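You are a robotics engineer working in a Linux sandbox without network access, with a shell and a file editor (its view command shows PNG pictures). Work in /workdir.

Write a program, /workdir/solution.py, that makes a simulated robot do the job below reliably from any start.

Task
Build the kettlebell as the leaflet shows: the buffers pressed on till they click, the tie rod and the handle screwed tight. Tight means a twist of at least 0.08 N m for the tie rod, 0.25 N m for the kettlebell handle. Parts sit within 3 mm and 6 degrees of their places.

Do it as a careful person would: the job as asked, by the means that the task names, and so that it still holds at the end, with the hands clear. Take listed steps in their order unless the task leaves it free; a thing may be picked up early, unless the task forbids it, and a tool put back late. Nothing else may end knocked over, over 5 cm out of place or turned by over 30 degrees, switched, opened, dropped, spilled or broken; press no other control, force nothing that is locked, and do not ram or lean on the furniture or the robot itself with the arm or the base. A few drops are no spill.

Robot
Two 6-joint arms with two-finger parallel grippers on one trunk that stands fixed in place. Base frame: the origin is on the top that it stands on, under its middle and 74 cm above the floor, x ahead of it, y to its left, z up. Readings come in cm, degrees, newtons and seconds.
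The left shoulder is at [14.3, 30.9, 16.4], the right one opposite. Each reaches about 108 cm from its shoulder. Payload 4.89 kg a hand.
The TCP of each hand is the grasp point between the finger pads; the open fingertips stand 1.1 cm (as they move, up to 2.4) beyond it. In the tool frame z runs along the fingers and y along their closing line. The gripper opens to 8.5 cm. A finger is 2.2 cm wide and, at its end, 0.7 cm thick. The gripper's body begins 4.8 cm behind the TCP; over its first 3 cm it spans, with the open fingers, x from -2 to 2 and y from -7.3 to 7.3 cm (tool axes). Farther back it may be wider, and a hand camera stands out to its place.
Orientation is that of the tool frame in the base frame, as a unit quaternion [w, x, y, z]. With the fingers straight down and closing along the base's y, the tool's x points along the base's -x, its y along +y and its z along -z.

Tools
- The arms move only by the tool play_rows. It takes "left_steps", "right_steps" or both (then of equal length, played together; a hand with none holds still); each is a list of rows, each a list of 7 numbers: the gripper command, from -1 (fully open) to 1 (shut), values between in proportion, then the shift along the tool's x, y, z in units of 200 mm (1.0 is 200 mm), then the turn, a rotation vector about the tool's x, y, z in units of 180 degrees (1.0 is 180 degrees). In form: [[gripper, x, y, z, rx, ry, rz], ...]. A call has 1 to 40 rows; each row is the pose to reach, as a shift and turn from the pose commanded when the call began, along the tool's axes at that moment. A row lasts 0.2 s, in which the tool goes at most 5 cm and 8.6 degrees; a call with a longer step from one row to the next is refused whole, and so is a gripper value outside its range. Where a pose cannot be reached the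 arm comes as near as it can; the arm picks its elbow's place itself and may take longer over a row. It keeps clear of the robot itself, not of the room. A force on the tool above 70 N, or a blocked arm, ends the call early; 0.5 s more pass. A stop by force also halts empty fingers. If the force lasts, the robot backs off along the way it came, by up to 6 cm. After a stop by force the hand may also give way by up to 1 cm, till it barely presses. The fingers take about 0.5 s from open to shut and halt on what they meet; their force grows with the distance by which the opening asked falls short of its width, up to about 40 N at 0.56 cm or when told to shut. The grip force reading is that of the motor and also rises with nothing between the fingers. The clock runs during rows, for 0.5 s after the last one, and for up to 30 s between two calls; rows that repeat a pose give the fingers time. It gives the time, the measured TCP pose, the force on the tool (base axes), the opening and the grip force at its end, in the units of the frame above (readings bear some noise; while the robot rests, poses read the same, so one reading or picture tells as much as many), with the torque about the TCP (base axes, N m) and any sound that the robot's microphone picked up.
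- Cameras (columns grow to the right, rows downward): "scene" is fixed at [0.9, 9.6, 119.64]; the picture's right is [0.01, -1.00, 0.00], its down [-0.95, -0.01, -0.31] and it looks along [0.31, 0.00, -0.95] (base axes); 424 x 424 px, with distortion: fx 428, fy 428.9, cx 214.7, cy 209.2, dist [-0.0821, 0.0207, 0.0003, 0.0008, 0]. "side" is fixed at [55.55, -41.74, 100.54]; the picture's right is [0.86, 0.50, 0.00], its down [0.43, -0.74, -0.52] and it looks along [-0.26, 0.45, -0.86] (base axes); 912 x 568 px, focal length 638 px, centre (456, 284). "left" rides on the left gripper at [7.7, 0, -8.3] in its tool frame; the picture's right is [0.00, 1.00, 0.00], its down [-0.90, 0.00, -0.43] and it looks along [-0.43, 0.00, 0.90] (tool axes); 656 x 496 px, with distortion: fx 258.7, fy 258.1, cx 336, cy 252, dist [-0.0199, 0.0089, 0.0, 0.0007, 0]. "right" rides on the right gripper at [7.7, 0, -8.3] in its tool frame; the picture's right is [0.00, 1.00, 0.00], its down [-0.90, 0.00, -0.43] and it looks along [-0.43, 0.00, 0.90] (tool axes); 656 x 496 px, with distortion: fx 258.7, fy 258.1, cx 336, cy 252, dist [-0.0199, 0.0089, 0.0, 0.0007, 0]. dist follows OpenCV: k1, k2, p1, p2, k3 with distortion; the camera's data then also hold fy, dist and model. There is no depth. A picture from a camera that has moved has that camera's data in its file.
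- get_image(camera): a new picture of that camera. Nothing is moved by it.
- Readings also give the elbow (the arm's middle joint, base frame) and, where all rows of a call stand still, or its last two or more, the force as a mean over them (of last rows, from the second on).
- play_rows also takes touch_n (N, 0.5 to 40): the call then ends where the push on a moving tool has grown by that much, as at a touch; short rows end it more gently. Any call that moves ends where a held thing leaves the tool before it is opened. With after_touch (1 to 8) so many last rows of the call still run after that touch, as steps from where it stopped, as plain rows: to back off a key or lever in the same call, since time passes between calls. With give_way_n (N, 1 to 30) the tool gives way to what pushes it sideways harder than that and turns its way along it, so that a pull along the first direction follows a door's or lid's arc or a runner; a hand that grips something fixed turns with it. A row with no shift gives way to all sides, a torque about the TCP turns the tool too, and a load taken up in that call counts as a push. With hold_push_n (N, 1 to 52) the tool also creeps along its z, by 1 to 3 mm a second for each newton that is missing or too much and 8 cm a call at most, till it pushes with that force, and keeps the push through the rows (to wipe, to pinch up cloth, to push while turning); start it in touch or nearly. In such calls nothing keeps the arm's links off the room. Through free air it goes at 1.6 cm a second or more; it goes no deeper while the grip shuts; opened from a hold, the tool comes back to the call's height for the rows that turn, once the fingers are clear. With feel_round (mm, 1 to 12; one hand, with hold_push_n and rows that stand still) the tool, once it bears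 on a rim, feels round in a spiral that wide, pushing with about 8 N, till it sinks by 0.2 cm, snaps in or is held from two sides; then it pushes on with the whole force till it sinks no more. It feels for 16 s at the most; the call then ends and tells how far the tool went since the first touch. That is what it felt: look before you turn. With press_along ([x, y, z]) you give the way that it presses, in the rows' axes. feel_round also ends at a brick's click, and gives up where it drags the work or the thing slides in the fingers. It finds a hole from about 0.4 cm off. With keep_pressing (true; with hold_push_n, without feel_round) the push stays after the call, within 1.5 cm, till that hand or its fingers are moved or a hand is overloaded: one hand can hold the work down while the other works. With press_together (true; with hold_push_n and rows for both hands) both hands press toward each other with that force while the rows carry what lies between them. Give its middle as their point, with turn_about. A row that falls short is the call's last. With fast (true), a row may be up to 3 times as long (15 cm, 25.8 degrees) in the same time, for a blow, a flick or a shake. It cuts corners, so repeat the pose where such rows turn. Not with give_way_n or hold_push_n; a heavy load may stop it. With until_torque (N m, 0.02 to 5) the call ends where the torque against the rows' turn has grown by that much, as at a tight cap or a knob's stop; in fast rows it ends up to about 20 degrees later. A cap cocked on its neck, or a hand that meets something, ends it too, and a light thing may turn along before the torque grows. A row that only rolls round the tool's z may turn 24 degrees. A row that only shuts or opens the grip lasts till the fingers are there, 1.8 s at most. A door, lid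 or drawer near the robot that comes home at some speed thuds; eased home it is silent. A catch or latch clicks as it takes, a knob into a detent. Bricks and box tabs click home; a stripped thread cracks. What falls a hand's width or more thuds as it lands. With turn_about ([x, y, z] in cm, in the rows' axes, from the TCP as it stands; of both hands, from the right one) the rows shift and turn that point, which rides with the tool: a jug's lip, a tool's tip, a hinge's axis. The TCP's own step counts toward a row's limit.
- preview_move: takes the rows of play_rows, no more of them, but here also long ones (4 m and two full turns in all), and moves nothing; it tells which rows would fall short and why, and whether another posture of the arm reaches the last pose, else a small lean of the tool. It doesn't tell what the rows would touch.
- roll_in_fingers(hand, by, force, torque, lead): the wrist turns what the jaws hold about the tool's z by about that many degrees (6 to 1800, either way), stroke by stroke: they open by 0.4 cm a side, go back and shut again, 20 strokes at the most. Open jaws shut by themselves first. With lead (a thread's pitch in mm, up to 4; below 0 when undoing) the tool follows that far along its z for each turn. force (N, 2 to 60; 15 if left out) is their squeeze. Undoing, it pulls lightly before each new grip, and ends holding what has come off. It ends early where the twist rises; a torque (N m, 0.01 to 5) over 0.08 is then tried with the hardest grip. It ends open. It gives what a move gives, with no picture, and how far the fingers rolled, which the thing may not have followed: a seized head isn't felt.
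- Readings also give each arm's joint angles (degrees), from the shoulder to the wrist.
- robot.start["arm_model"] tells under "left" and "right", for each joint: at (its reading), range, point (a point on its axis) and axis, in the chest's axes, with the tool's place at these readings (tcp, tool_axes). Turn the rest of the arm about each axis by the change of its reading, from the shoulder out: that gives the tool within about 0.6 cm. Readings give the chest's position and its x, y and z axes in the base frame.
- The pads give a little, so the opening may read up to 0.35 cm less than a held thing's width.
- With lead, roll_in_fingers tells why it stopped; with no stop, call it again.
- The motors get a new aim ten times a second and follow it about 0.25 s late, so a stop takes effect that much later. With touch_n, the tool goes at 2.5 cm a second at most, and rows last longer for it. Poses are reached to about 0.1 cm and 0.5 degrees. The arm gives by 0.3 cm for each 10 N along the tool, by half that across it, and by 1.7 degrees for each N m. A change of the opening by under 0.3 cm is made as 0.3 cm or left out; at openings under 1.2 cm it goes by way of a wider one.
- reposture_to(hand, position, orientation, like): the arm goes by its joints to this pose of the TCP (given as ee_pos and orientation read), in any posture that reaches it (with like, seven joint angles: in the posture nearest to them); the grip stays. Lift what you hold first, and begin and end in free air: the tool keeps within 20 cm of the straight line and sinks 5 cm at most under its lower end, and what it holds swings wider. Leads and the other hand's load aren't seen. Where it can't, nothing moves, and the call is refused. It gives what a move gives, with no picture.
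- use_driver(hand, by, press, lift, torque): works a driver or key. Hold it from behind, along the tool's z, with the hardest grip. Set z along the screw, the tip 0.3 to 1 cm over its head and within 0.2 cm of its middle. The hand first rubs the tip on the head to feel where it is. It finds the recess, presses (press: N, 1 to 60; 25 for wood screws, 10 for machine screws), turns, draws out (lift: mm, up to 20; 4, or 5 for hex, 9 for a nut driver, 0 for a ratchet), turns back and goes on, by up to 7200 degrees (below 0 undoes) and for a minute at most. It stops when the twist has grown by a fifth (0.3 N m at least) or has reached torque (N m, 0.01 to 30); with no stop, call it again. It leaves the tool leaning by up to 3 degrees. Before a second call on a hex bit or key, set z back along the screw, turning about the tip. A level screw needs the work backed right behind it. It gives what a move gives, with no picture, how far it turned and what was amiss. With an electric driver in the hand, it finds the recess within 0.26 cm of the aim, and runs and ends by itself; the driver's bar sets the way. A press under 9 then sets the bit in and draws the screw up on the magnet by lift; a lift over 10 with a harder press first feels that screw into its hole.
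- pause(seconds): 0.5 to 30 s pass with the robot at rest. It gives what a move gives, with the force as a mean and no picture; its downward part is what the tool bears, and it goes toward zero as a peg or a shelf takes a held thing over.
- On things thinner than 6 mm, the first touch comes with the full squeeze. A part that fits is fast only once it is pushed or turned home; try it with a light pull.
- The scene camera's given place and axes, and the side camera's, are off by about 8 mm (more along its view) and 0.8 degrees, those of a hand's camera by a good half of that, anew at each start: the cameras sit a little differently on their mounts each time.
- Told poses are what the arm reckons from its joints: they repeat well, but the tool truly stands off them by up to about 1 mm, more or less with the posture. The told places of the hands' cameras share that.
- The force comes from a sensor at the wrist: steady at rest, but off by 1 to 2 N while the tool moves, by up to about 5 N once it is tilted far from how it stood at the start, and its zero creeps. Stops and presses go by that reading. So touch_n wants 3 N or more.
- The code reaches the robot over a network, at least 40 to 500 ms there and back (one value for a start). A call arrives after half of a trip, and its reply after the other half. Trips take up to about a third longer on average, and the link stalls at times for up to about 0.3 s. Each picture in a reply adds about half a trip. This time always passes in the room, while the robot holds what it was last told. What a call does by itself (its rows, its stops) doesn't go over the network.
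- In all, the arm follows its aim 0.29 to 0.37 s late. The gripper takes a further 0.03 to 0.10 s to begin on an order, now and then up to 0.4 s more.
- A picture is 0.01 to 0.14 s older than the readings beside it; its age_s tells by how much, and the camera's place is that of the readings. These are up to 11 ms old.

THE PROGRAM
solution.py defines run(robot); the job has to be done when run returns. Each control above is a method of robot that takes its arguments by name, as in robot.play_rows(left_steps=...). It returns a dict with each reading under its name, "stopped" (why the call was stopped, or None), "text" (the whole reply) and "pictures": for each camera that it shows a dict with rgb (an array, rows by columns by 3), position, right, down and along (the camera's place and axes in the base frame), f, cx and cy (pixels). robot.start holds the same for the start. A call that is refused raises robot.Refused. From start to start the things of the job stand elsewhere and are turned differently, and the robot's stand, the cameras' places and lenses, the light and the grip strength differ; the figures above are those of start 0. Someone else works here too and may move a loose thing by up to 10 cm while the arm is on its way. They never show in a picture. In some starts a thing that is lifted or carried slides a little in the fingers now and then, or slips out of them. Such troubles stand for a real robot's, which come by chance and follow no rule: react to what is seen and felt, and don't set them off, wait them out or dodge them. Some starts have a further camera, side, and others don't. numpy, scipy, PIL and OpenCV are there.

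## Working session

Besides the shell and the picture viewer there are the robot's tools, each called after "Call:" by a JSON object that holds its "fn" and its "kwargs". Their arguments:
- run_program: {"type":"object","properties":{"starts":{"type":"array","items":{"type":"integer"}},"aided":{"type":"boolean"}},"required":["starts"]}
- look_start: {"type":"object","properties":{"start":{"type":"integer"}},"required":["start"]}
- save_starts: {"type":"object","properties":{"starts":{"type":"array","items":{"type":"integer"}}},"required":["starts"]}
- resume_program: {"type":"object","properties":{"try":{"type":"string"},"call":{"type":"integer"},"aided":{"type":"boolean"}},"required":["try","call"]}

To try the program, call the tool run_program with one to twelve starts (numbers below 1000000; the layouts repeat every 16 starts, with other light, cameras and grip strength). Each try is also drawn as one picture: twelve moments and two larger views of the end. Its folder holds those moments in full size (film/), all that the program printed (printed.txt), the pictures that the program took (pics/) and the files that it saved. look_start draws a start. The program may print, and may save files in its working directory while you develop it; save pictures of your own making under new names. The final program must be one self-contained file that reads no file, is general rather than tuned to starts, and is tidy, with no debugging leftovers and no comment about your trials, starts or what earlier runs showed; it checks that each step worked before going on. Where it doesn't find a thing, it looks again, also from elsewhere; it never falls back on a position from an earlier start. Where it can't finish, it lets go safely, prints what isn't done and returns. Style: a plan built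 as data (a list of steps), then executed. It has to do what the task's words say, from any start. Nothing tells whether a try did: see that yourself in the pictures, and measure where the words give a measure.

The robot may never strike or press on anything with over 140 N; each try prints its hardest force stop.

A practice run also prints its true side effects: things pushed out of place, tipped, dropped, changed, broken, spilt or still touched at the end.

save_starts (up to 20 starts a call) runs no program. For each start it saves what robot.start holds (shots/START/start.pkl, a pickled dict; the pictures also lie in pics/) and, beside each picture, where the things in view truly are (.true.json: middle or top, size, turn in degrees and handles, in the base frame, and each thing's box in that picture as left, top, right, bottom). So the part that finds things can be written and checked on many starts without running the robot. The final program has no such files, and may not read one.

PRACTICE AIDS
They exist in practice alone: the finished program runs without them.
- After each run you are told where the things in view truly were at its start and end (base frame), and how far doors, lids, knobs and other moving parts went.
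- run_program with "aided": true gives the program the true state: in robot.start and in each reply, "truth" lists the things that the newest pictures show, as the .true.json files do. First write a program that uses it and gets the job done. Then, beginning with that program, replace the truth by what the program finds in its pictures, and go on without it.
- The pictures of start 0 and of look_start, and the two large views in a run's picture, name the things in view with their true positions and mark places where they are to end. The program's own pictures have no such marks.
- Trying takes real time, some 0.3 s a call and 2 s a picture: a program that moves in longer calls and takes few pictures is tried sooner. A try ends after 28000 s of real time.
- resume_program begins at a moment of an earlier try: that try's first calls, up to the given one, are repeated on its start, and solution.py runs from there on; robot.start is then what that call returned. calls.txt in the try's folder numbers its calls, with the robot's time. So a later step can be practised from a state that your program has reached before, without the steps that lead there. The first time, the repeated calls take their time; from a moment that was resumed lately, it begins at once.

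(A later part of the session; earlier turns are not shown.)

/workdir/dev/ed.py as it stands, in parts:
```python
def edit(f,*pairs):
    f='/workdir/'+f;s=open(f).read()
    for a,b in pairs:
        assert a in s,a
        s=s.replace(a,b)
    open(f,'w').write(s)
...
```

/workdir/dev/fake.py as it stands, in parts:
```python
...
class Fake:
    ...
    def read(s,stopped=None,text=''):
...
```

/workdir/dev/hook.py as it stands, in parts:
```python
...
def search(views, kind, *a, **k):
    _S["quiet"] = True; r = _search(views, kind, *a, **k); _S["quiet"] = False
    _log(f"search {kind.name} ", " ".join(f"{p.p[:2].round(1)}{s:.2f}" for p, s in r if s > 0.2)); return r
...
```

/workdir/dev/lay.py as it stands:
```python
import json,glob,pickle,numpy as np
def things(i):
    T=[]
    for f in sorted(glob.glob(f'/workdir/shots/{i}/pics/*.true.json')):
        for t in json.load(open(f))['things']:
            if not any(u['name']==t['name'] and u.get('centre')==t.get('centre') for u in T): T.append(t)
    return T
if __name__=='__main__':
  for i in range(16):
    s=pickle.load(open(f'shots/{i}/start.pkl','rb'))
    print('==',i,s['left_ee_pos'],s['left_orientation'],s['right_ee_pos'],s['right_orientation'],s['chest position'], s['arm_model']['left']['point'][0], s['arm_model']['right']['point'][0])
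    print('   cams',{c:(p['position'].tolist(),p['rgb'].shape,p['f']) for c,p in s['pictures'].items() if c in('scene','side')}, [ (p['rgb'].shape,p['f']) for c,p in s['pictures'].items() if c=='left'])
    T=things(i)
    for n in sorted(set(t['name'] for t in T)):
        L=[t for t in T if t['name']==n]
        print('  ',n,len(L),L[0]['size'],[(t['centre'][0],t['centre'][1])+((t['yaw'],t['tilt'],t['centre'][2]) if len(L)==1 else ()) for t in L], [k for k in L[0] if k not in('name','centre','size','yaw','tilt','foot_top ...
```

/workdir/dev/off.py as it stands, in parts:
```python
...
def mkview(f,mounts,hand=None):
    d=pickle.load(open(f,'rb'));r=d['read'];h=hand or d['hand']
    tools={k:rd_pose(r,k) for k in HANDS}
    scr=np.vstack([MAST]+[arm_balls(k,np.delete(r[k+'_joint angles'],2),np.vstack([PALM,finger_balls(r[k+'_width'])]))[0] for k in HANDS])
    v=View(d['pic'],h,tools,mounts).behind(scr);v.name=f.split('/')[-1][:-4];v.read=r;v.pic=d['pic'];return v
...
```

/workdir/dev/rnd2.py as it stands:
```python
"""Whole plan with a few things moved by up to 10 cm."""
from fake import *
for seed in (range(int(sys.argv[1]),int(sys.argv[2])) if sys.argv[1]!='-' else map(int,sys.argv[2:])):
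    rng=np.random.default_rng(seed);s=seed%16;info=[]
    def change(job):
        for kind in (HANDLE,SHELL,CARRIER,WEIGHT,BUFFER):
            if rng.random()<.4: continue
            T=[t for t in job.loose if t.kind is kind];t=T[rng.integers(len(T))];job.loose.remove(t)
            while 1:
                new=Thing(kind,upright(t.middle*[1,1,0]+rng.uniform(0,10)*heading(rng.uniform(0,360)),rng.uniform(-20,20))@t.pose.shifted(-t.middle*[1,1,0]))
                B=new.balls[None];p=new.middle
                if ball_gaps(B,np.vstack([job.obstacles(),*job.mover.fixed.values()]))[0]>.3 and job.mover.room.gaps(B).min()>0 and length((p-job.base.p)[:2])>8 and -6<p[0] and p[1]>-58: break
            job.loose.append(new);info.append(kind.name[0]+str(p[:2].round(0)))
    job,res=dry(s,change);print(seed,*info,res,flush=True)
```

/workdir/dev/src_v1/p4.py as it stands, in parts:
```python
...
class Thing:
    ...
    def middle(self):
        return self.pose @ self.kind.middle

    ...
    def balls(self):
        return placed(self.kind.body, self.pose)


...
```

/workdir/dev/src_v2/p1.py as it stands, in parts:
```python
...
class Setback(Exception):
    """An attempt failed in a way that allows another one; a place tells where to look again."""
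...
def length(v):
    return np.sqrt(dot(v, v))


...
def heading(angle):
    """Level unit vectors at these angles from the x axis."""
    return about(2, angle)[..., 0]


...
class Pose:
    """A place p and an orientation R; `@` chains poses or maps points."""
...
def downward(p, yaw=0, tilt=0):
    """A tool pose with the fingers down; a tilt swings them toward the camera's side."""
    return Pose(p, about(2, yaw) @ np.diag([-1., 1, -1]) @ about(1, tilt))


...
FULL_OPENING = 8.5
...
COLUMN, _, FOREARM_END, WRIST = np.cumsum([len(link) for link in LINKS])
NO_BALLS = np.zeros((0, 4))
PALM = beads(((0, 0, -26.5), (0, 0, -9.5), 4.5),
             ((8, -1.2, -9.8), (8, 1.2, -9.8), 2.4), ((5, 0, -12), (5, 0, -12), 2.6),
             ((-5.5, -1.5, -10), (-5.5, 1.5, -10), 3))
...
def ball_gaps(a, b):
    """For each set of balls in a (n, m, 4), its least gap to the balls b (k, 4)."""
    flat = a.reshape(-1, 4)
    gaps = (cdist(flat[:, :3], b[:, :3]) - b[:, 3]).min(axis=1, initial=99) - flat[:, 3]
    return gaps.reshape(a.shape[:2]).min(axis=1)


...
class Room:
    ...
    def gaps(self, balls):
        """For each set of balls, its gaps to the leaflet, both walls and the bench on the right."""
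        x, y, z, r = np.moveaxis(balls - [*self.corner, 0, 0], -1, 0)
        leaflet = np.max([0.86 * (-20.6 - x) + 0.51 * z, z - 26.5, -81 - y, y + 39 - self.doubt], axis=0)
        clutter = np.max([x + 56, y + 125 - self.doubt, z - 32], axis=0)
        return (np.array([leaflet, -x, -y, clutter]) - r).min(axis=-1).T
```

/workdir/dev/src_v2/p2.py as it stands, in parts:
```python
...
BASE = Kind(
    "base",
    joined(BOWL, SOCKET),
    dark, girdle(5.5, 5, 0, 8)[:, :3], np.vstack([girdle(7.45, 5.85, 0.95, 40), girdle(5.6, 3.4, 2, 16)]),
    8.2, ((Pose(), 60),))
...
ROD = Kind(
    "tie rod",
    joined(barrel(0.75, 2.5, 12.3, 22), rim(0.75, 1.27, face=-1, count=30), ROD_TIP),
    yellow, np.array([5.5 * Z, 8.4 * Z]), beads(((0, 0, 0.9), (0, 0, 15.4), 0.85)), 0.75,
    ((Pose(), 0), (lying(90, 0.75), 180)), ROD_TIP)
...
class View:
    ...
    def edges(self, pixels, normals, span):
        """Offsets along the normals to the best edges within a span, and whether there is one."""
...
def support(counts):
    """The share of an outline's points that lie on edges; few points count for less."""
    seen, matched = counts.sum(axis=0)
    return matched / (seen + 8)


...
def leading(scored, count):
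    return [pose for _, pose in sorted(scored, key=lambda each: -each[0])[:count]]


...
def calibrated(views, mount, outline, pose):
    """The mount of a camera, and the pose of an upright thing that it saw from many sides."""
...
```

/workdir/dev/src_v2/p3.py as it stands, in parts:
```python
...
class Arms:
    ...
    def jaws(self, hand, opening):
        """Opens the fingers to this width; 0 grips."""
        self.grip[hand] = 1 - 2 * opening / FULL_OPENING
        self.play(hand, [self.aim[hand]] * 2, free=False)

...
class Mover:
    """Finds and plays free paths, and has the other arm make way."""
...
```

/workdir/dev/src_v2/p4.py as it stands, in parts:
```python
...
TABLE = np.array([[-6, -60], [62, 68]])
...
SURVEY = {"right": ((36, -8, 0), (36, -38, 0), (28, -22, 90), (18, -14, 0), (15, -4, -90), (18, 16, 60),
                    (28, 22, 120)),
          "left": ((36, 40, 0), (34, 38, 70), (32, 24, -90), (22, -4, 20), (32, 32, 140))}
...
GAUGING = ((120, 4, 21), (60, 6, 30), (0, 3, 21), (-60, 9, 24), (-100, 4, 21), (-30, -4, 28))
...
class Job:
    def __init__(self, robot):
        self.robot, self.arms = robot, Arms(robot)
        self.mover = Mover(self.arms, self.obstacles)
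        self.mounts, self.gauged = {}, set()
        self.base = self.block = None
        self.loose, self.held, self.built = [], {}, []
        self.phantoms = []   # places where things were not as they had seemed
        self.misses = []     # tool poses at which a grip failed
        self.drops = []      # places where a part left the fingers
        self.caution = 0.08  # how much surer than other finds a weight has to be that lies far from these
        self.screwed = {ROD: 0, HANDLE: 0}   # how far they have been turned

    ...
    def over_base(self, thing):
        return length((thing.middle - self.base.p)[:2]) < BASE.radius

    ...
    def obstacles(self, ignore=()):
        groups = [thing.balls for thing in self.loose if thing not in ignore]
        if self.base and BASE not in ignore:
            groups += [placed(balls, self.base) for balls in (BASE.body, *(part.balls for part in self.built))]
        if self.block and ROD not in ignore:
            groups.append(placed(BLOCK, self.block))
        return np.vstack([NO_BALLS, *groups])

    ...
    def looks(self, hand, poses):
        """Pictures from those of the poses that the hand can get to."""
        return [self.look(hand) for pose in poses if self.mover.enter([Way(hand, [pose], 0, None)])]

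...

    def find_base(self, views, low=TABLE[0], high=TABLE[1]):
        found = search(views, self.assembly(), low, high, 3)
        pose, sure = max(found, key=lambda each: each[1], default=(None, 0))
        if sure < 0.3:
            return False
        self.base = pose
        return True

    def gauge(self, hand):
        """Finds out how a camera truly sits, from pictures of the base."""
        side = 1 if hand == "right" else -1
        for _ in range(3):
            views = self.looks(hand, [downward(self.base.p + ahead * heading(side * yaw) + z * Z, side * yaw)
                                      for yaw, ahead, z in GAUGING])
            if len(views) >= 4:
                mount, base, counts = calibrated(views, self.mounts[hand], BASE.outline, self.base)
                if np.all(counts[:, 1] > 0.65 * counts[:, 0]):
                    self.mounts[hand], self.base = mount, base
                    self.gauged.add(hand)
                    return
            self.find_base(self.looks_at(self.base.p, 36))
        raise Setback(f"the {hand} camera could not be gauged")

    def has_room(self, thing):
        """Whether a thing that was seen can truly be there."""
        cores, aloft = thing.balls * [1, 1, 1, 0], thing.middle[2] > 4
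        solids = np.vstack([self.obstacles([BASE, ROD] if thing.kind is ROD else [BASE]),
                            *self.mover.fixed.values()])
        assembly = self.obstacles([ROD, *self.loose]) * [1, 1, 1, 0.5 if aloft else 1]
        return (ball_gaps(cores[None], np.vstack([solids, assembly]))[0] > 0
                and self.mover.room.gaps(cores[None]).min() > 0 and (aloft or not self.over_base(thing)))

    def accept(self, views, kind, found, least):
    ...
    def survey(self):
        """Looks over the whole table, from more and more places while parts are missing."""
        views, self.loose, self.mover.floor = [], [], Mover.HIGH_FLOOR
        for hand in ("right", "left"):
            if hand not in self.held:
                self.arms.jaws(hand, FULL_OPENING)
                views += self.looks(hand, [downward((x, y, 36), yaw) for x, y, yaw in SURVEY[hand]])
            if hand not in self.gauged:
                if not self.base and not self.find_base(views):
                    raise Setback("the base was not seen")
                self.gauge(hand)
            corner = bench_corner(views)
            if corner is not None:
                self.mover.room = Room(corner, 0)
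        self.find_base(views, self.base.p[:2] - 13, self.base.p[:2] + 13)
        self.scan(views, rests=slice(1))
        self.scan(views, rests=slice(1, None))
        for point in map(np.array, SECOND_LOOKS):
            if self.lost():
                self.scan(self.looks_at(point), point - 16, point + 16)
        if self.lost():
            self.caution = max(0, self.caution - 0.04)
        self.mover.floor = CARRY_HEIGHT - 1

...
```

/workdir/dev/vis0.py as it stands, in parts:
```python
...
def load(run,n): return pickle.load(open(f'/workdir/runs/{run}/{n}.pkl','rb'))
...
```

```bash
cd /workdir; cat dev/view.py; python3 dev/view.py 028_start44 2 dev/a.png v61 v62;  python3 dev/view.py 028_start42 3 dev/b.png v1 v2 v3 v4 v5 v7; sed -n 574,600p runs/028_start44/log.txt | cut -c1-200; sed -n 431,462p runs/028_start42/log.txt | cut -c1-200
```

```text
import pickle,sys,cv2,numpy as np
def load(run,n): return pickle.load(open(f'/workdir/runs/{run}/{n}.pkl','rb'))
def bgr(p,g=1.0):
    return (255*np.clip(p['rgb'][:,:,::-1]/255.*g,0,1)**0.75).astype(np.uint8)
def sheet(ims,cols,out):
    h=max(i.shape[0] for i in ims);w=max(i.shape[1] for i in ims)
    ims=[cv2.copyMakeBorder(i,0,h-i.shape[0],0,w-i.shape[1],0) for i in ims]
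    while len(ims)%cols: ims.append(ims[0]*0)
    cv2.imwrite(out,np.vstack([np.hstack(ims[r:r+cols]) for r in range(0,len(ims),cols)]))
if __name__=='__main__':
    run,cols,out=sys.argv[1:4]
    ims=[]
    for n in sys.argv[4:]:
        im=bgr(load(run,n)['pic']).copy();cv2.putText(im,n,(5,im.shape[0]-8),0,0.6,(0,255,255),1);ims.append(im)
    sheet(ims,int(cols),'/workdir/dev/'+out)
      #270 t514 L 6r  [41.14 18.78 59.96] y-30.9 l0.2 w3.99 F[ 0.2 -0.1 -0.3] T[0.01 0.02 0.02]  
      #271 t516 R 8r  [29.15  7.25 27.97] y-160.0 l0.3 w4.47 F[0.3 0.3 0.3] T[-0.05  0.06  0.  ]  
      #272 LOOK v63 right
      #273 t519 R 7r  [ 31.82 -11.59  40.1 ] y179.5 l0.2 w4.47 F[ 0.2  0.5 -0.2] T[-0.08  0.04  0.  ]  
      #274 t522 L 10r  [32.57  6.69 28.03] y-40.1 l0.2 w3.99 F[-0.1  0.3 -0.1] T[-0.02 -0.04  0.02]  
      #275 LOOK v64 left
      #276 t525 L 8r  [43.57 28.68 40.1 ] y-4.8 l0.1 w3.99 F[ 0.1  0.  -0.8] T[ 0.   -0.02  0.02]  
      #277 t527 R 7r  [29.13  8.67 27.97] y160.1 l0.4 w4.47 F[ 0.3  0.1 -0.1] T[-0.02  0.05  0.01]  
      #278 LOOK v65 right
      = [v63, v64, v65]  (0.2s)
    > scan [v63, v64, v65] [17.   -6.05] [45.   21.95]
      search buffer [36.6 12.3]0.92 [17.7 -3.3]0.91 [17.5 -3.6]0.56 [36.2 11.8]0.41
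      adjust x[0. 0. 0. 0. 0. 0.] sup 0.00 n[0 0]
      adjust x[ 0.01 -0.    0.    0.    0.    0.  ] sup 0.02 n[46  1]
      =  missing [] (0.1s)
    > scan [v63, v64, v65] [  5.   -18.05] [57.   33.95]
      =  missing [] (0.0s)
> bring buffer [2.05 3.55 9.3 ] [60, 240] f
  #279 t530 R 5r  [36.64 12.26 13.65] y150.1 l0.2 w4.47 F[ 0.1 -0.4  0.3] T[0.03 0.01 0.01]  
  > take right buffer<[36.64 12.27  0.  ] yaw 0.0 lean 0.0> rank 0 False
    #281 t531 R 2r  [36.67 12.25 13.68] y150.1 l0.1 w4.47 F[ 0.3 -0.1  0.6] T[-0.01  0.04  0.01]  
    > refind right buffer<[36.64 12.27  0.  ] yaw 0.0 lean 0.0> rank 0
      #282 LOOK v66 right
      settle [ 0.01 -0.04  0.  ] 0.81
      adjust x[0. 0. 0. 0. 0. 0.] sup 0.00 n[0 0]
      adjust x[ 0.   -0.01  0.    0.    0.    0.  ] sup 0.04 n[16  1]
      =  buffer<[36.64 12.23  0.  ] yaw 0.0 lean 0.0> (0.0s)
    =   (5.9s)
  =   (5.9s)
> bring weight [ 2.05 -3.55  2.4 ] [300, 480] f
  #195 t391 L 5r  [ -7.39 -24.54  37.51] y-39.0 l0.2 w4.0 F[-0.3 -1.7  0.8] T[ 0.2  -0.08  0.  ]  
  #196 t396 R 19r  [ 26.95 -61.75  13.67] y0.8 l44.9 w4.0 F[-0.4 -0.6  0.4] T[ 0.1  -0.1  -0.06]  
  > take right weight<[ 10.34 -62.     1.69] yaw 90.8 lean 90.0> rank 45 False
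    #198 t398 R 2r  [ 26.93 -61.8   13.67] y1.0 l44.8 w5.59 F[-0.3 -0.9  0.2] T[ 0.14 -0.07 -0.1 ]  
    > refind right weight<[ 10.34 -62.     1.69] yaw 90.8 lean 90.0> rank 45
      #199 LOOK v52 right
      settle [ 0.8  -1.05  0.  ] 0.39
      adjust x[-0.   -0.01  0.    0.    0.    0.  ] sup 0.35 n[15  8]
      adjust x[0. 0. 0. 0. 0. 0.] sup 0.00 n[0 0]
      ! Setback the weight has moved a little
    ! Setback the weight has moved a little
  ! Setback the weight has moved a little
> recover the weight has moved a little
> bring weight [ 2.05 -3.55  2.4 ] [300, 480] f
  #200 t400 R 2r  [ 27.67 -62.67  13.66] y1.5 l44.8 w5.59 F[-0.8 -0.4  0.3] T[ 0.06 -0.12 -0.02]  
  > take right weight<[ 11.14 -63.05   1.69] yaw 91.3 lean 90.0> rank 45 False
    #202 t401 R 2r  [ 27.66 -62.66  13.66] y1.5 l44.8 w5.59 F[-0.7 -0.2  0.2] T[ 0.07 -0.1   0.  ]  
    > refind right weight<[ 11.14 -63.05   1.69] yaw 91.3 lean 90.0> rank 45
      #203 LOOK v53 right
      settle [-0.1   0.07  0.  ] 0.38
      adjust x[-0.    0.01  0.    0.    0.    0.  ] sup 0.30 n[15  7]
      adjust x[0. 0. 0. 0. 0. 0.] sup 0.00 n[0 0]
      =  weight<[ 11.04 -62.98   1.69] yaw 90.8 lean 90.0> (0.2s)
    #204 t403 R 2r  [ 27.61 -62.76  13.7 ] y1.0 l44.8 w5.59 F[-0.5 -0.5  0.3] T[ 0.09 -0.1  -0.04]  
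    #205 t410 R 9r {'touch_n': 5} [ 18.   -62.84   4.21] y0.7 l44.9 w5.59 F[-1.  -0.5  1.8] T[ 0.09 -0.1  -0.11] stopped in row 8 (right hand): the force on the tool changed by as muc 
    #206 t412 R 5r  [ 27.62 -62.77  13.73] y1.0 l45.0 w5.59 F[-0.7 -0.6  0.2] T[ 0.08 -0.11 -0.05]  
    ! Setback the fingers met something at the weight
  ! Setback the fingers met something at the weight
> recover the fingers met something at the weight
```

View /workdir/dev/a.png

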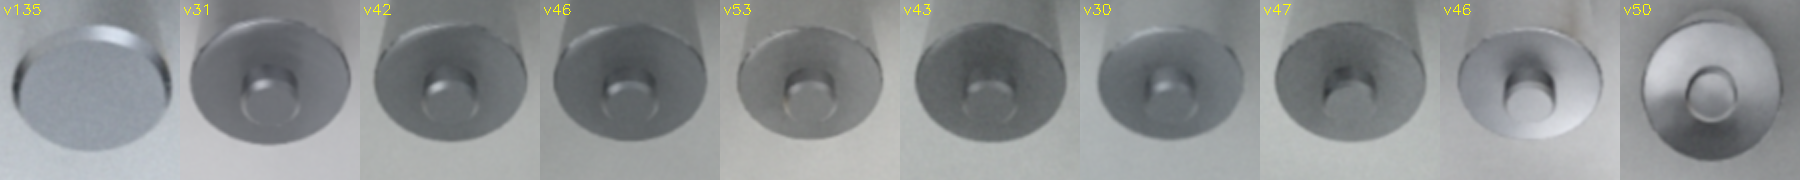

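View /workdir/dev/b.png

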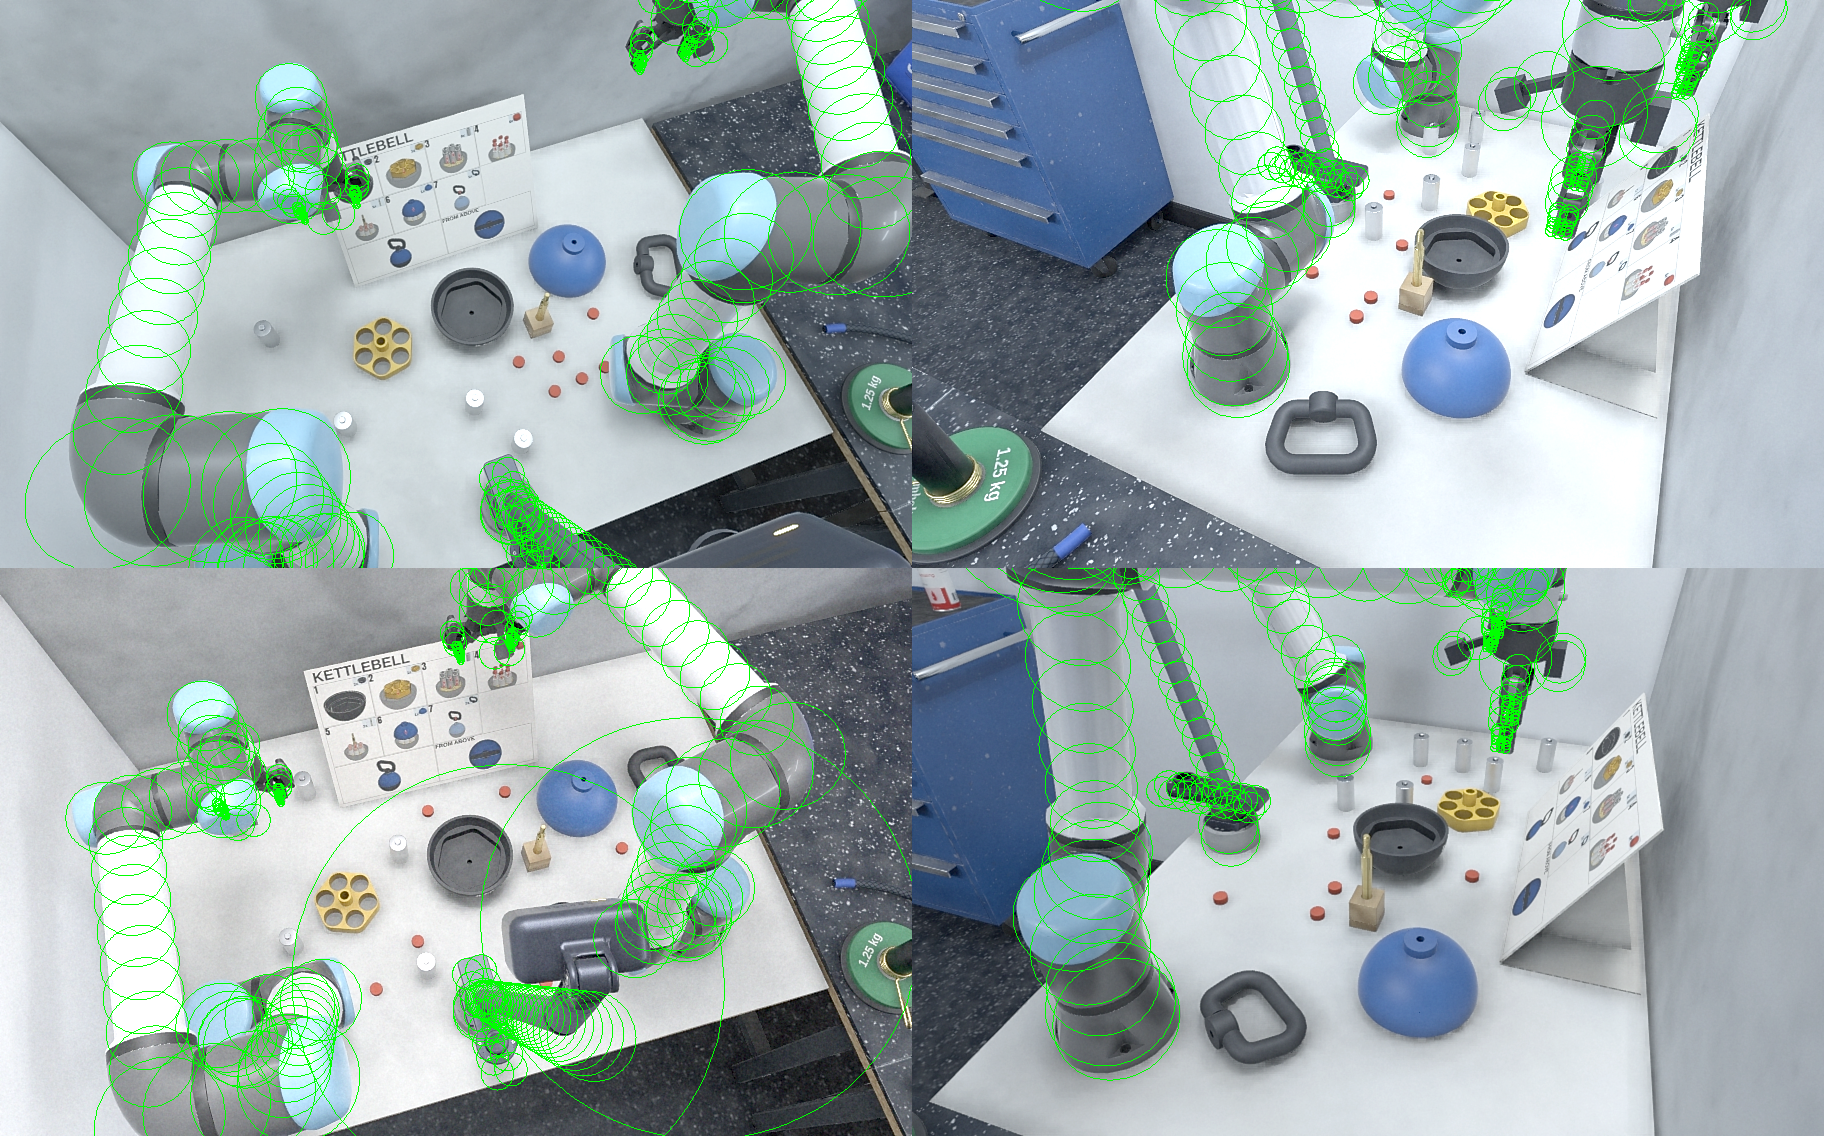

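```bash
cd /workdir; python3 dev/view.py 028_start42 3 b.png v1 v2 v3 v4 v52 v53; cat dev/off.py | head -50
```

```text
import sys,glob,pickle,time;sys.path.insert(0,'/workdir/dev')
exec(''.join(open(f'/workdir/src/{p}.py').read() for p in('p1','p2','p3','p4')))
from lay import things
from view import sheet
np.set_printoptions(precision=3,suppress=True,linewidth=200)
def rd_pose(r,h):
    w,*xyz=r[h+'_orientation'];return Pose(r[h+'_ee_pos'],Rotation.from_quat([*xyz,w]).as_matrix())
def cam_pose(p): return Pose(p['position'],Rotation.from_matrix(np.c_[p['right'],p['down'],p['along']]).as_matrix())
NOM=Pose((7.68,0,-8.31),turn([0,-25.49,0])@about(2,90))
def mkview(f,mounts,hand=None):
    d=pickle.load(open(f,'rb'));r=d['read'];h=hand or d['hand']
    tools={k:rd_pose(r,k) for k in HANDS}
    scr=np.vstack([MAST]+[arm_balls(k,np.delete(r[k+'_joint angles'],2),np.vstack([PALM,finger_balls(r[k+'_width'])]))[0] for k in HANDS])
    v=View(d['pic'],h,tools,mounts).behind(scr);v.name=f.split('/')[-1][:-4];v.read=r;v.pic=d['pic'];return v
def survey(s):
    run=f'/workdir/runs/{"015" if s<8 else "016"}_start{s}';mounts={h:NOM for h in HANDS}
    return {v.name:v for v in (mkview(f,mounts) for f in sorted(glob.glob(run+'/[rl]*.pkl')))},mounts
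def show(v,items,g=1.2,zoom=1,centre=None,half=100,mask=False):
    im=v.image
    if mask: im=im.copy();m=cv2.resize((v.depth<1e5).astype(np.uint8),None,fx=4,fy=4,interpolation=0)[:496,:656]>0;im[m,0]+=60
    o=np.zeros(2) if centre is None else v.project(v.camera.inverse()@np.array(centre,float))[0]-half
    size=(int(656*zoom),int(496*zoom)) if centre is None else (int(2*half*zoom),)*2
    im=cv2.warpAffine(im,np.array([[zoom,0,-o[0]*zoom],[0,zoom,-o[1]*zoom]],float),size,flags=cv2.INTER_CUBIC)
    im=(255*np.clip(im[:,:,::-1]/255*g,0,1)**0.7).astype(np.uint8).copy()
    for outline,pose in items:
        px,n,seen=v.trace(outline,pose);off,found=v.edges(px,n,1.5)
        for q,ok in zip((px[seen]-o)*zoom,(found&(abs(off)<.8))[seen]): cv2.circle(im,(int(round(q[0])),int(round(q[1]))),1 if zoom>1.5 else 0,(0,255,0) if ok else (0,0,255),-1)
    cv2.putText(im,getattr(v,'name',''),(3,14),0,0.5,(0,255,255),1)
    return im
def cal(s):
    V,M=survey(s)
    for h,(p,R) in pickle.load(open('/workdir/dev/mounts.pkl','rb'))[s].items(): M[h]=Pose(p,R)
    return V,M
NAMES={'base':'kettlebell base','carrier':'weight carrier','weight':'steel weight','buffer':'rubber buffer','tie rod':'tie rod','shell':'top shell','handle':'handle'}
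KINDS={k.name:k for k in MANNERS}
def job_at(run,n):
    """The job as it was when view n was taken, and the view."""
    run=glob.glob(f'/workdir/runs/{run}*')[0];d=pickle.load(open(f'{run}/v{n}.pkl','rb'));s=d['state']
    class R: start=d['read']
    job=Job(R);P=lambda p:p and Pose(*p)
    job.base,job.block=P(s['base']),P(s['block']);job.mover.room=Room(*s['room']);job.mover.floor=s['floor']
    job.loose=[Thing(KINDS[k],P(p)) for k,p in s['loose']];job.built=[Thing(KINDS[k],P(p)) for k,p in s['built']]
    for h,(k,p) in s['held'].items(): job.hold(h,Thing(KINDS[k],P(p)))
    job.mounts.update({h:P(m) for h,m in s['mounts'].items()})
    return job,mkview(f'{run}/v{n}.pkl',job.mounts)
```

View /workdir/dev/b.png

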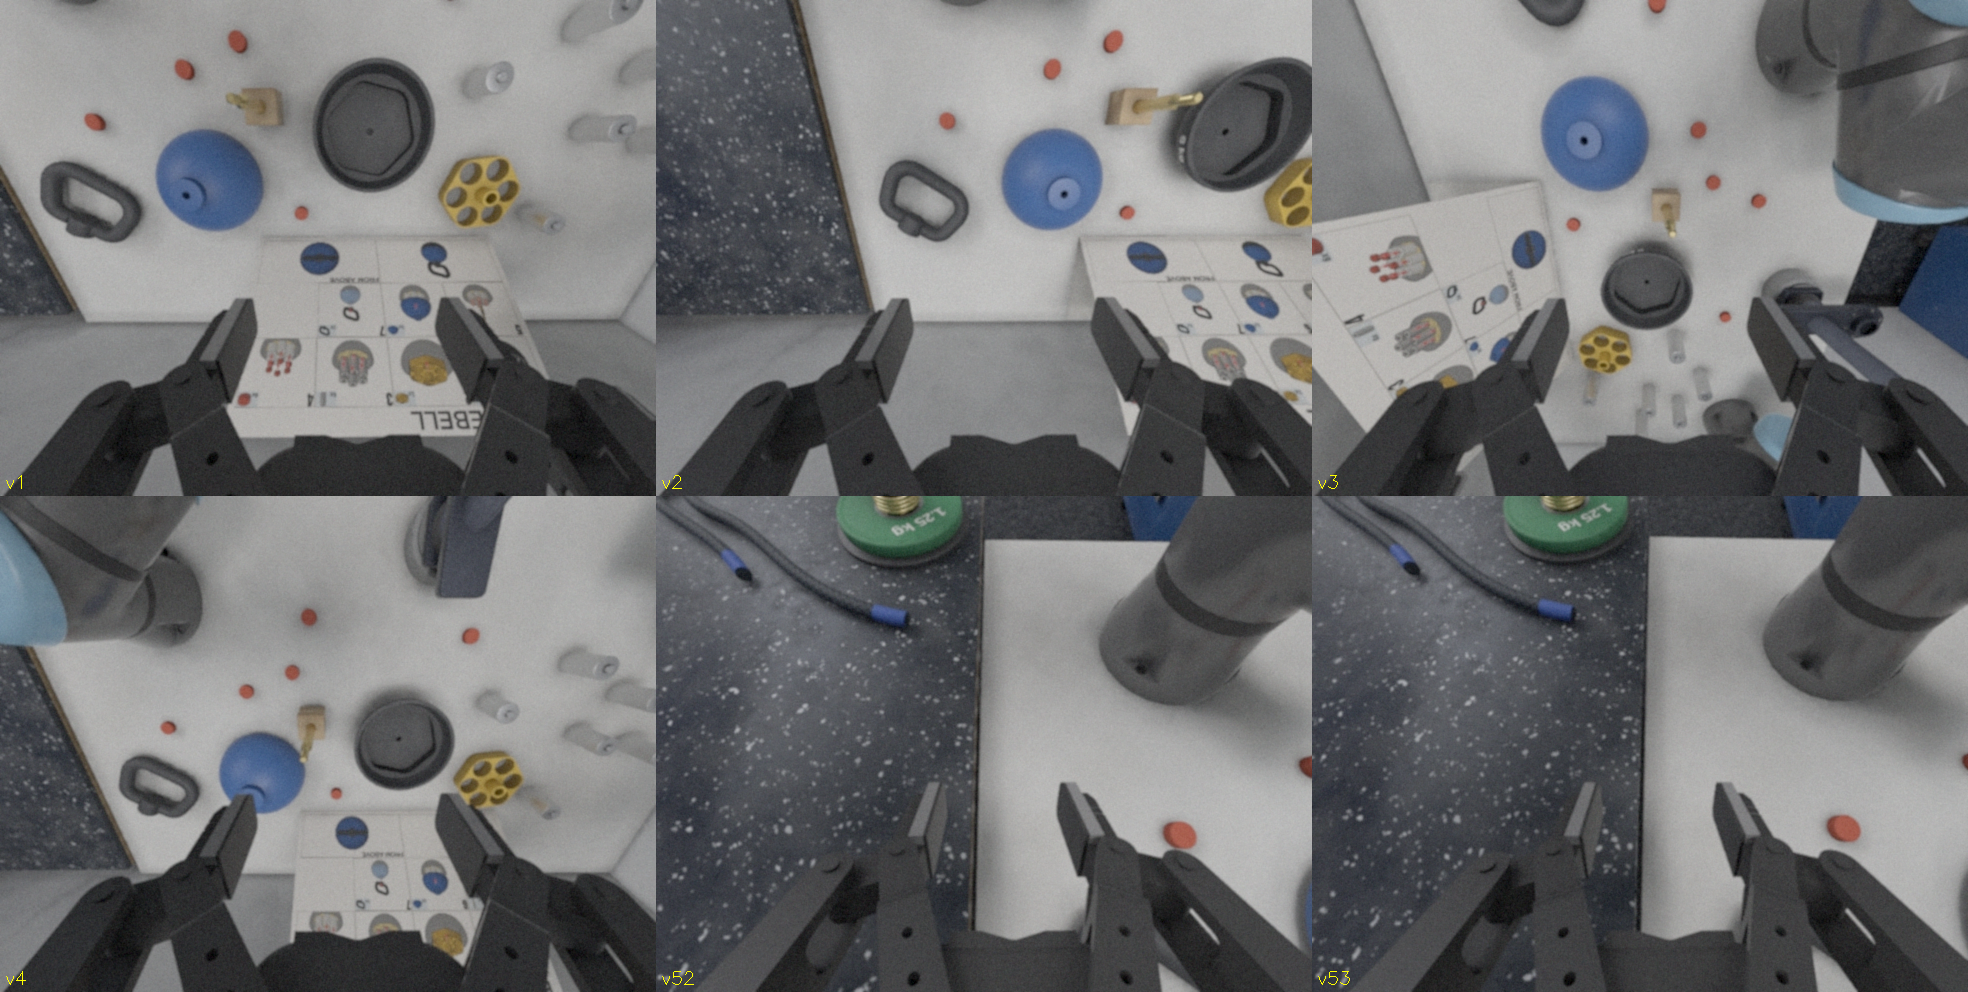

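```bash
cd /workdir/dev; cat ed.py; cat resume.py; cat > _e.py <<'EOF'
from ed import *
edit('p1', '''        return (np.array([leaflet, -x, -y, clutter]) - r).min(axis=-1).T
''', '''        return (np.array([leaflet, -x, -y, clutter]) - r).min(axis=-1).T

    def on_bench(self, point):
        """Whether a point lies over the bench, and not right at one of its open edges."""
        return np.all(point[:2] - self.corner > 2.5 - BENCH_SIZE)
''')
edit('p1', '''NO_BALLS = np.zeros((0, 4))
''', '''NO_BALLS = np.zeros((0, 4))
BENCH_SIZE = np.array([80, 118.5])
''')
edit('p4', '''        self.mounts, self.gauged = {}, set()
''', '''        self.mounts, self.gauged = {}, set()
        self.slants = itertools.cycle((0, 15, -15))   # each survey looks from other sides than the last
''')
edit('p4', '''    def find_base(self, views, low=TABLE[0], high=TABLE[1]):
        found = search(views, self.assembly(), low, high, 3)
        pose, sure = max(found, key=lambda each: each[1], default=(None, 0))
        if sure < 0.3:
            return False
        self.base = pose
        return True
''', '''    def find_base(self, views, low, high):
        found = search(views, self.assembly(), low, high, 3)
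        self.base, _ = max([(self.base, 0.3), *found], key=lambda each: each[1])
''')
import re
s=open('/workdir/src/p4.py').read()
a=s.index('    def gauge(self, hand):'); b=s.index('    def has_room(')
s=s[:a]+'''    def gauge(self, hand, views):
        """Finds the base in a camera's pictures, and from closer ones how that camera truly sits."""
        mount, side = self.mounts[hand], 1 if hand == "right" else -1
        places = [pose for pose, _ in search(views, BASE, *TABLE, 4)] + [self.base] * bool(self.base)
        fits = [calibrated(views, mount, BASE.outline, pose) for pose in places]
        bases = leading(((support(counts), pose) for _, pose, counts in fits if support(counts) > 0.45), 1)
        if not bases:
            raise Setback("the base was not seen")
        self.base = bases[0]
        views = self.looks(hand, [downward(self.base.p + ahead * heading(side * yaw) + z * Z, side * yaw)
                                  for yaw, ahead, z in GAUGING])
        mount, base, counts = calibrated(views, mount, BASE.outline, self.base)
        if len(views) < 4 or np.any(counts[:, 1] <= 0.65 * counts[:, 0]):
            raise Setback(f"the {hand} camera could not be gauged")
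        self.mounts[hand], self.base = mount, base
        self.gauged.add(hand)

'''+s[b:]
open('/workdir/src/p4.py','w').write(s)
edit('p4', '''        cores, aloft = thing.balls * [1, 1, 1, 0], thing.middle[2] > 4
        solids = np.vstack([self.obstacles([BASE, ROD] if thing.kind is ROD else [BASE]),
                            *self.mover.fixed.values()])
        assembly = self.obstacles([ROD, *self.loose]) * [1, 1, 1, 0.5 if aloft else 1]
        return (ball_gaps(cores[None], np.vstack([solids, assembly]))[0] > 0
                and self.mover.room.gaps(cores[None]).min() > 0 and (aloft or not self.over_base(thing)))
''', '''        cores, aloft, room = thing.balls[None] * [1, 1, 1, 0], thing.middle[2] > 4, self.mover.room
        parts = self.obstacles([BASE, ROD] if thing.kind is ROD else [BASE])
        assembly = self.obstacles([ROD, *self.loose]) * [1, 1, 1, 0.5 if aloft else 1]
        robot = np.vstack([*self.mover.fixed.values()]) + [0, 0, 0, 0.8 * thing.balls[:, 3].min()]
        return (ball_gaps(cores, np.vstack([parts, assembly, robot]))[0] > 0 and room.gaps(cores).min() > 0
                and room.on_bench(thing.middle) and (aloft or not self.over_base(thing)))
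''')
edit('p4', '''        views, self.loose, self.mover.floor = [], [], Mover.HIGH_FLOOR
        for hand in ("right", "left"):
            if hand not in self.held:
                self.arms.jaws(hand, FULL_OPENING)
                views += self.looks(hand, [downward((x, y, 36), yaw) for x, y, yaw in SURVEY[hand]])
            if hand not in self.gauged:
                if not self.base and not self.find_base(views):
                    raise Setback("the base was not seen")
                self.gauge(hand)
''', '''        views, slant, self.loose, self.mover.floor = [], next(self.slants), [], Mover.HIGH_FLOOR
        for hand in ("right", "left"):
            if hand not in self.held:
                self.arms.jaws(hand, FULL_OPENING)
                views += self.looks(hand, [downward((x + slant / 5, y, 36), yaw + slant)
                                           for x, y, yaw in SURVEY[hand]])
            if hand not in self.gauged:
                self.gauge(hand, [view for view in views if view.hand == hand])
''')
EOF
python3 _e.py; grep -n "find_base\|gauge" fake.py h1.py rnd.py rnd2.py hook.py | cut -c1-200
```

```text
def edit(f,*pairs):
    f='/workdir/'+f;s=open(f).read()
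    for a,b in pairs:
        assert a in s,a
        s=s.replace(a,b)
    open(f,'w').write(s)
def swap(f,a,b,new):
    f='/workdir/'+f;s=open(f).read();i=s.index(a);j=s.index(b,i);open(f,'w').write(s[:i]+new+s[j:])
"""resume.py RUN STEPNAME_REGEX [extra.py]: builds a solution.py that goes on from that step of a run."""
import sys,glob,re,pickle,base64,subprocess
d=glob.glob(f'/workdir/runs/{sys.argv[1]}*')[0]
steps=[l for l in open(d+'/log.txt') if l.startswith('=====')]
i=next(k for k,l in enumerate(steps) if re.search(sys.argv[2],l));call=int(steps[i].split()[-1])
blob=base64.b64encode(open(f'{d}/state{call}.pkl','rb').read()).decode()
open('/workdir/dev/_res.py','w').write(f'''
import base64
_init = Job.__init__
def _init2(job, robot):
    _init(job, robot)
    s, grip = pickle.loads(base64.b64decode("{blob}")); K = {{k.name: k for k in MANNERS}}; P = lambda p: p and Pose(*p)
    job.base, job.block = P(s["base"]), P(s["block"]); job.mover.room = Room(*s["room"]); job.mover.floor = s["floor"]
    job.loose = [Thing(K[k], P(p)) for k, p in s["loose"]]; job.built = [Thing(K[k], P(p)) for k, p in s["built"]]
    job.mounts.update({{h: P(m) for h, m in s["mounts"].items()}}); job.gauged = set(HANDS); job.arms.grip = grip; job.arms.clicks = job.count(BUFFER)
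Job.__init__ = _init2
PLAN = PLAN[{i}:]
''')
subprocess.run(['/workdir/mk.sh','dev/hook.py','dev/_res.py',*['dev/'+f for f in sys.argv[3:]]],check=True)
print('try',d.split('/')[-1],'call',call,steps[i])
fake.py:39:    def refind_base(s,v): pass
hook.py:86:for _n, _a in dict(scan_aloft=lambda j, *a: "missing " + _f(j.lost()), survey=None, gauge=lambda j, *a: _f(j.base), scan=lambda j, *a: "missing " + _f([k for k in MANNERS if j.missing(k)]),
hook.py:87:                   refind=lambda j, v, g, *a: _f(g.thing), inspect=None, refind_base=lambda j, *a: _f(j.base), measure_grip=lambda j, h, *a: _f(j.held[h]),Traceback (most recent call last):
  File "/workdir/dev/_e.py", line 2, in <module>
    edit('p1', '''        return (np.array([leaflet, -x, -y, clutter]) - r).min(axis=-1).T
    ~~~~^^^^^^^^^^^^^^^^^^^^^^^^^^^^^^^^^^^^^^^^^^^^^^^^^^^^^^^^^^^^^^^^^^^^^^^^^^^^^^^^^^
    ''', '''        return (np.array([leaflet, -x, -y, clutter]) - r).min(axis=-1).T
    ^^^^^^^^^^^^^^^^^^^^^^^^^^^^^^^^^^^^^^^^^^^^^^^^^^^^^^^^^^^^^^^^^^^^^^^^^^^^^^^^
    ...<3 lines>...
            return np.all(point[:2] - self.corner > 2.5 - BENCH_SIZE)
            ^^^^^^^^^^^^^^^^^^^^^^^^^^^^^^^^^^^^^^^^^^^^^^^^^^^^^^^^^
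    ''')
    ^^^^
  File "/workdir/dev/ed.py", line 2, in edit
    f='/workdir/'+f;s=open(f).read()
                      ~~~~^^^
FileNotFoundError: [Errno 2] No such file or directory: '/workdir/p1'
```

```bash
cd /workdir/dev; sed -i "s/^from ed import \*/import ed\nedit=lambda f,a,b: ed.edit(f'src\/{f}.py',(a,b))/" _e.py; python3 _e.py && python3 - <<'EOF'
import ed
ed.edit('src/p4.py',('''        mount, side = self.mounts[hand], 1 if hand == "right" else -1
''','''        mount, side = self.mounts.get(hand), 1 if hand == "right" else -1
'''),('''        fits = [calibrated(views, mount, BASE.outline, pose) for pose in places]
''','''        fits = [calibrated(views, mount, BASE.outline, pose) for pose in places if views]
'''))
EOF
cat > g1.py <<'EOF'
from off import *
import re
for run in sorted(glob.glob('/workdir/runs/02[5-8]*')):
    L=open(run+'/log.txt').read()
    head=L.split('> gauge right')[0].split('> recover')[0]
    rs=re.findall(r'LOOK (v\d+) right',head)
    ls=re.findall(r'LOOK (v\d+) left',L.split('> gauge left')[0])
    tb=np.array(re.search(r'=  <\[(.*?)\]',L)[1].split(),float)
    out=[]
    for h,names in(('right',rs),('left',ls)):
        d=pickle.load(open(f'{run}/{names[0]}.pkl','rb'));M={k:Pose(*m) for k,m in d['state']['mounts'].items()}
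        V=[mkview(f'{run}/{n}.pkl',M) for n in names];t=time.time()
        F=search(V,BASE,*TABLE,4);C=[calibrated(V,M[h],BASE.outline,p) for p,_ in F]
        good=[(s,support(c[2])) for (p,s),c in zip(F,C) if length(c[1].p-tb)<1.5];bad=[(s,support(c[2])) for (p,s),c in zip(F,C) if length(c[1].p-tb)>=1.5]
        out.append(f"{h[0]} good {np.max(good,axis=0) if good else None} bad {np.max(bad,axis=0) if bad else None} {time.time()-t:.0f}s")
    print(run.split('/')[-1],*out,flush=True)
EOF
python3 g1.py
```

```text
025_start23 r good [0.335 0.86 ] bad [0.228 0.243] 2s l good [0.377 0.761] bad [0.346 0.382] 1s
025_start24 r good [0.461 0.782] bad [0.23  0.256] 1s l good [0.434 0.785] bad [0.195 0.205] 1s
025_start26 r good [0.57 0.86] bad [0.266 0.303] 2s l good [0.447 0.76 ] bad [0.223 0.292] 1s
025_start27 r good [0.608 0.806] bad [0.339 0.381] 2s l good [0.426 0.828] bad [0.308 0.29 ] 1s
025_start28 r good [0.425 0.853] bad [0.268 0.284] 1s l good [0.444 0.734] bad [0.228 0.349] 1s
025_start29 r good [0.39  0.744] bad [0.262 0.287] 2s l good [0.366 0.842] bad [0.289 0.359] 1s
025_start30 r good [0.524 0.816] bad [0.304 0.402] 2s l good [0.481 0.612] bad [0.266 0.254] 1s
025_start31 r good [0.56 0.84] bad [0.327 0.343] 2s l good [0.445 0.809] bad [0.274 0.294] 1s
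026_start17 r good [0.463 0.853] bad [0.226 0.299] 1s l good [0.339 0.786] bad [0.265 0.295] 1s
026_start18 r good [0.433 0.822] bad [0.284 0.324] 1s l good [0.356 0.809] bad [0.273 0.233] 1s
026_start21 r good [0.538 0.823] bad [0.182 0.208] 1s l good [0.506 0.782] bad [0.261 0.267] 1s
026_start22 r good [0.519 0.86 ] bad [0.272 0.32 ] 2s l good [0.484 0.849] bad [0.244 0.275] 1s
026_start23 r good [0.347 0.858] bad [0.244 0.275] 1s l good [0.401 0.871] bad [0.322 0.392] 1s
026_start24 r good [0.455 0.779] bad [0.235 0.263] 2s l good [0.465 0.798] bad [0.212 0.21 ] 1s
026_start25 r good [0.423 0.748] bad [0.308 0.313] 2s l good [0.463 0.645] bad [0.316 0.323] 1s
026_start30 r good [0.514 0.816] bad None 1s l good [0.402 0.594] bad [0.241 0.247] 1s
027_start32 r good [0.418 0.831] bad [0.346 0.4  ] 2s l good [0.373 0.737] bad [0.253 0.282] 2s
027_start33 r good [0.611 0.868] bad [0.324 0.381] 2s l good [0.544 0.833] bad [0.326 0.316] 1s
027_start34 r good [0.348 0.743] bad [0.331 0.364] 1s l good [0.532 0.798] bad [0.23  0.245] 1s
027_start35 r good [0.496 0.779] bad [0.206 0.324] 1s l good [0.61  0.847] bad [0.233 0.338] 1s
027_start36 r good [0.332 0.703] bad [0.215 0.267] 1s l good [0.452 0.791] bad [0.213 0.213] 1s
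027_start37 r good [0.36  0.806] bad [0.272 0.261] 2s l good [0.455 0.832] bad [0.25  0.268] 2s
027_start38 r good [0.351 0.875] bad [0.243 0.307] 2s l good [0.535 0.87 ] bad [0.326 0.458] 1s
027_start39 r good [0.36  0.761] bad [0.217 0.265] 1s l good [0.344 0.676] bad [0.206 0.228] 1s
028_start32 r good [0.42  0.832] bad [0.329 0.373] 1s l good [0.37  0.749] bad [0.236 0.273] 2s
028_start40 r good [0.522 0.856] bad None 1s l good [0.483 0.842] bad [0.276 0.348] 1s
028_start41 r good [0.636 0.88 ] bad [0.275 0.295] 2s l good [0.385 0.872] bad [0.262 0.341] 1s
028_start42 r good [0.43 0.73] bad [0.377 0.356] 2s l good [0.391 0.725] bad [0.273 0.27 ] 1s
028_start43 r good [0.397 0.855] bad [0.273 0.279] 2s l good [0.433 0.867] bad [0.25 0.27] 1s
028_start44 r good [0.493 0.837] bad [0.24  0.262] 2s l good [0.351 0.812] bad [0.261 0.259] 1s
028_start45 r good [0.537 0.838] bad [0.352 0.34 ] 2s l good [0.298 0.73 ] bad [0.267 0.271] 2s
028_start46 r good [0.291 0.744] bad [0.238 0.285] 2s l good [0.358 0.783] bad [0.208 0.243] 1s
028_start47 r good [0.393 0.829] bad None 1s l good [0.417 0.73 ] bad [0.244 0.312] 2s
```

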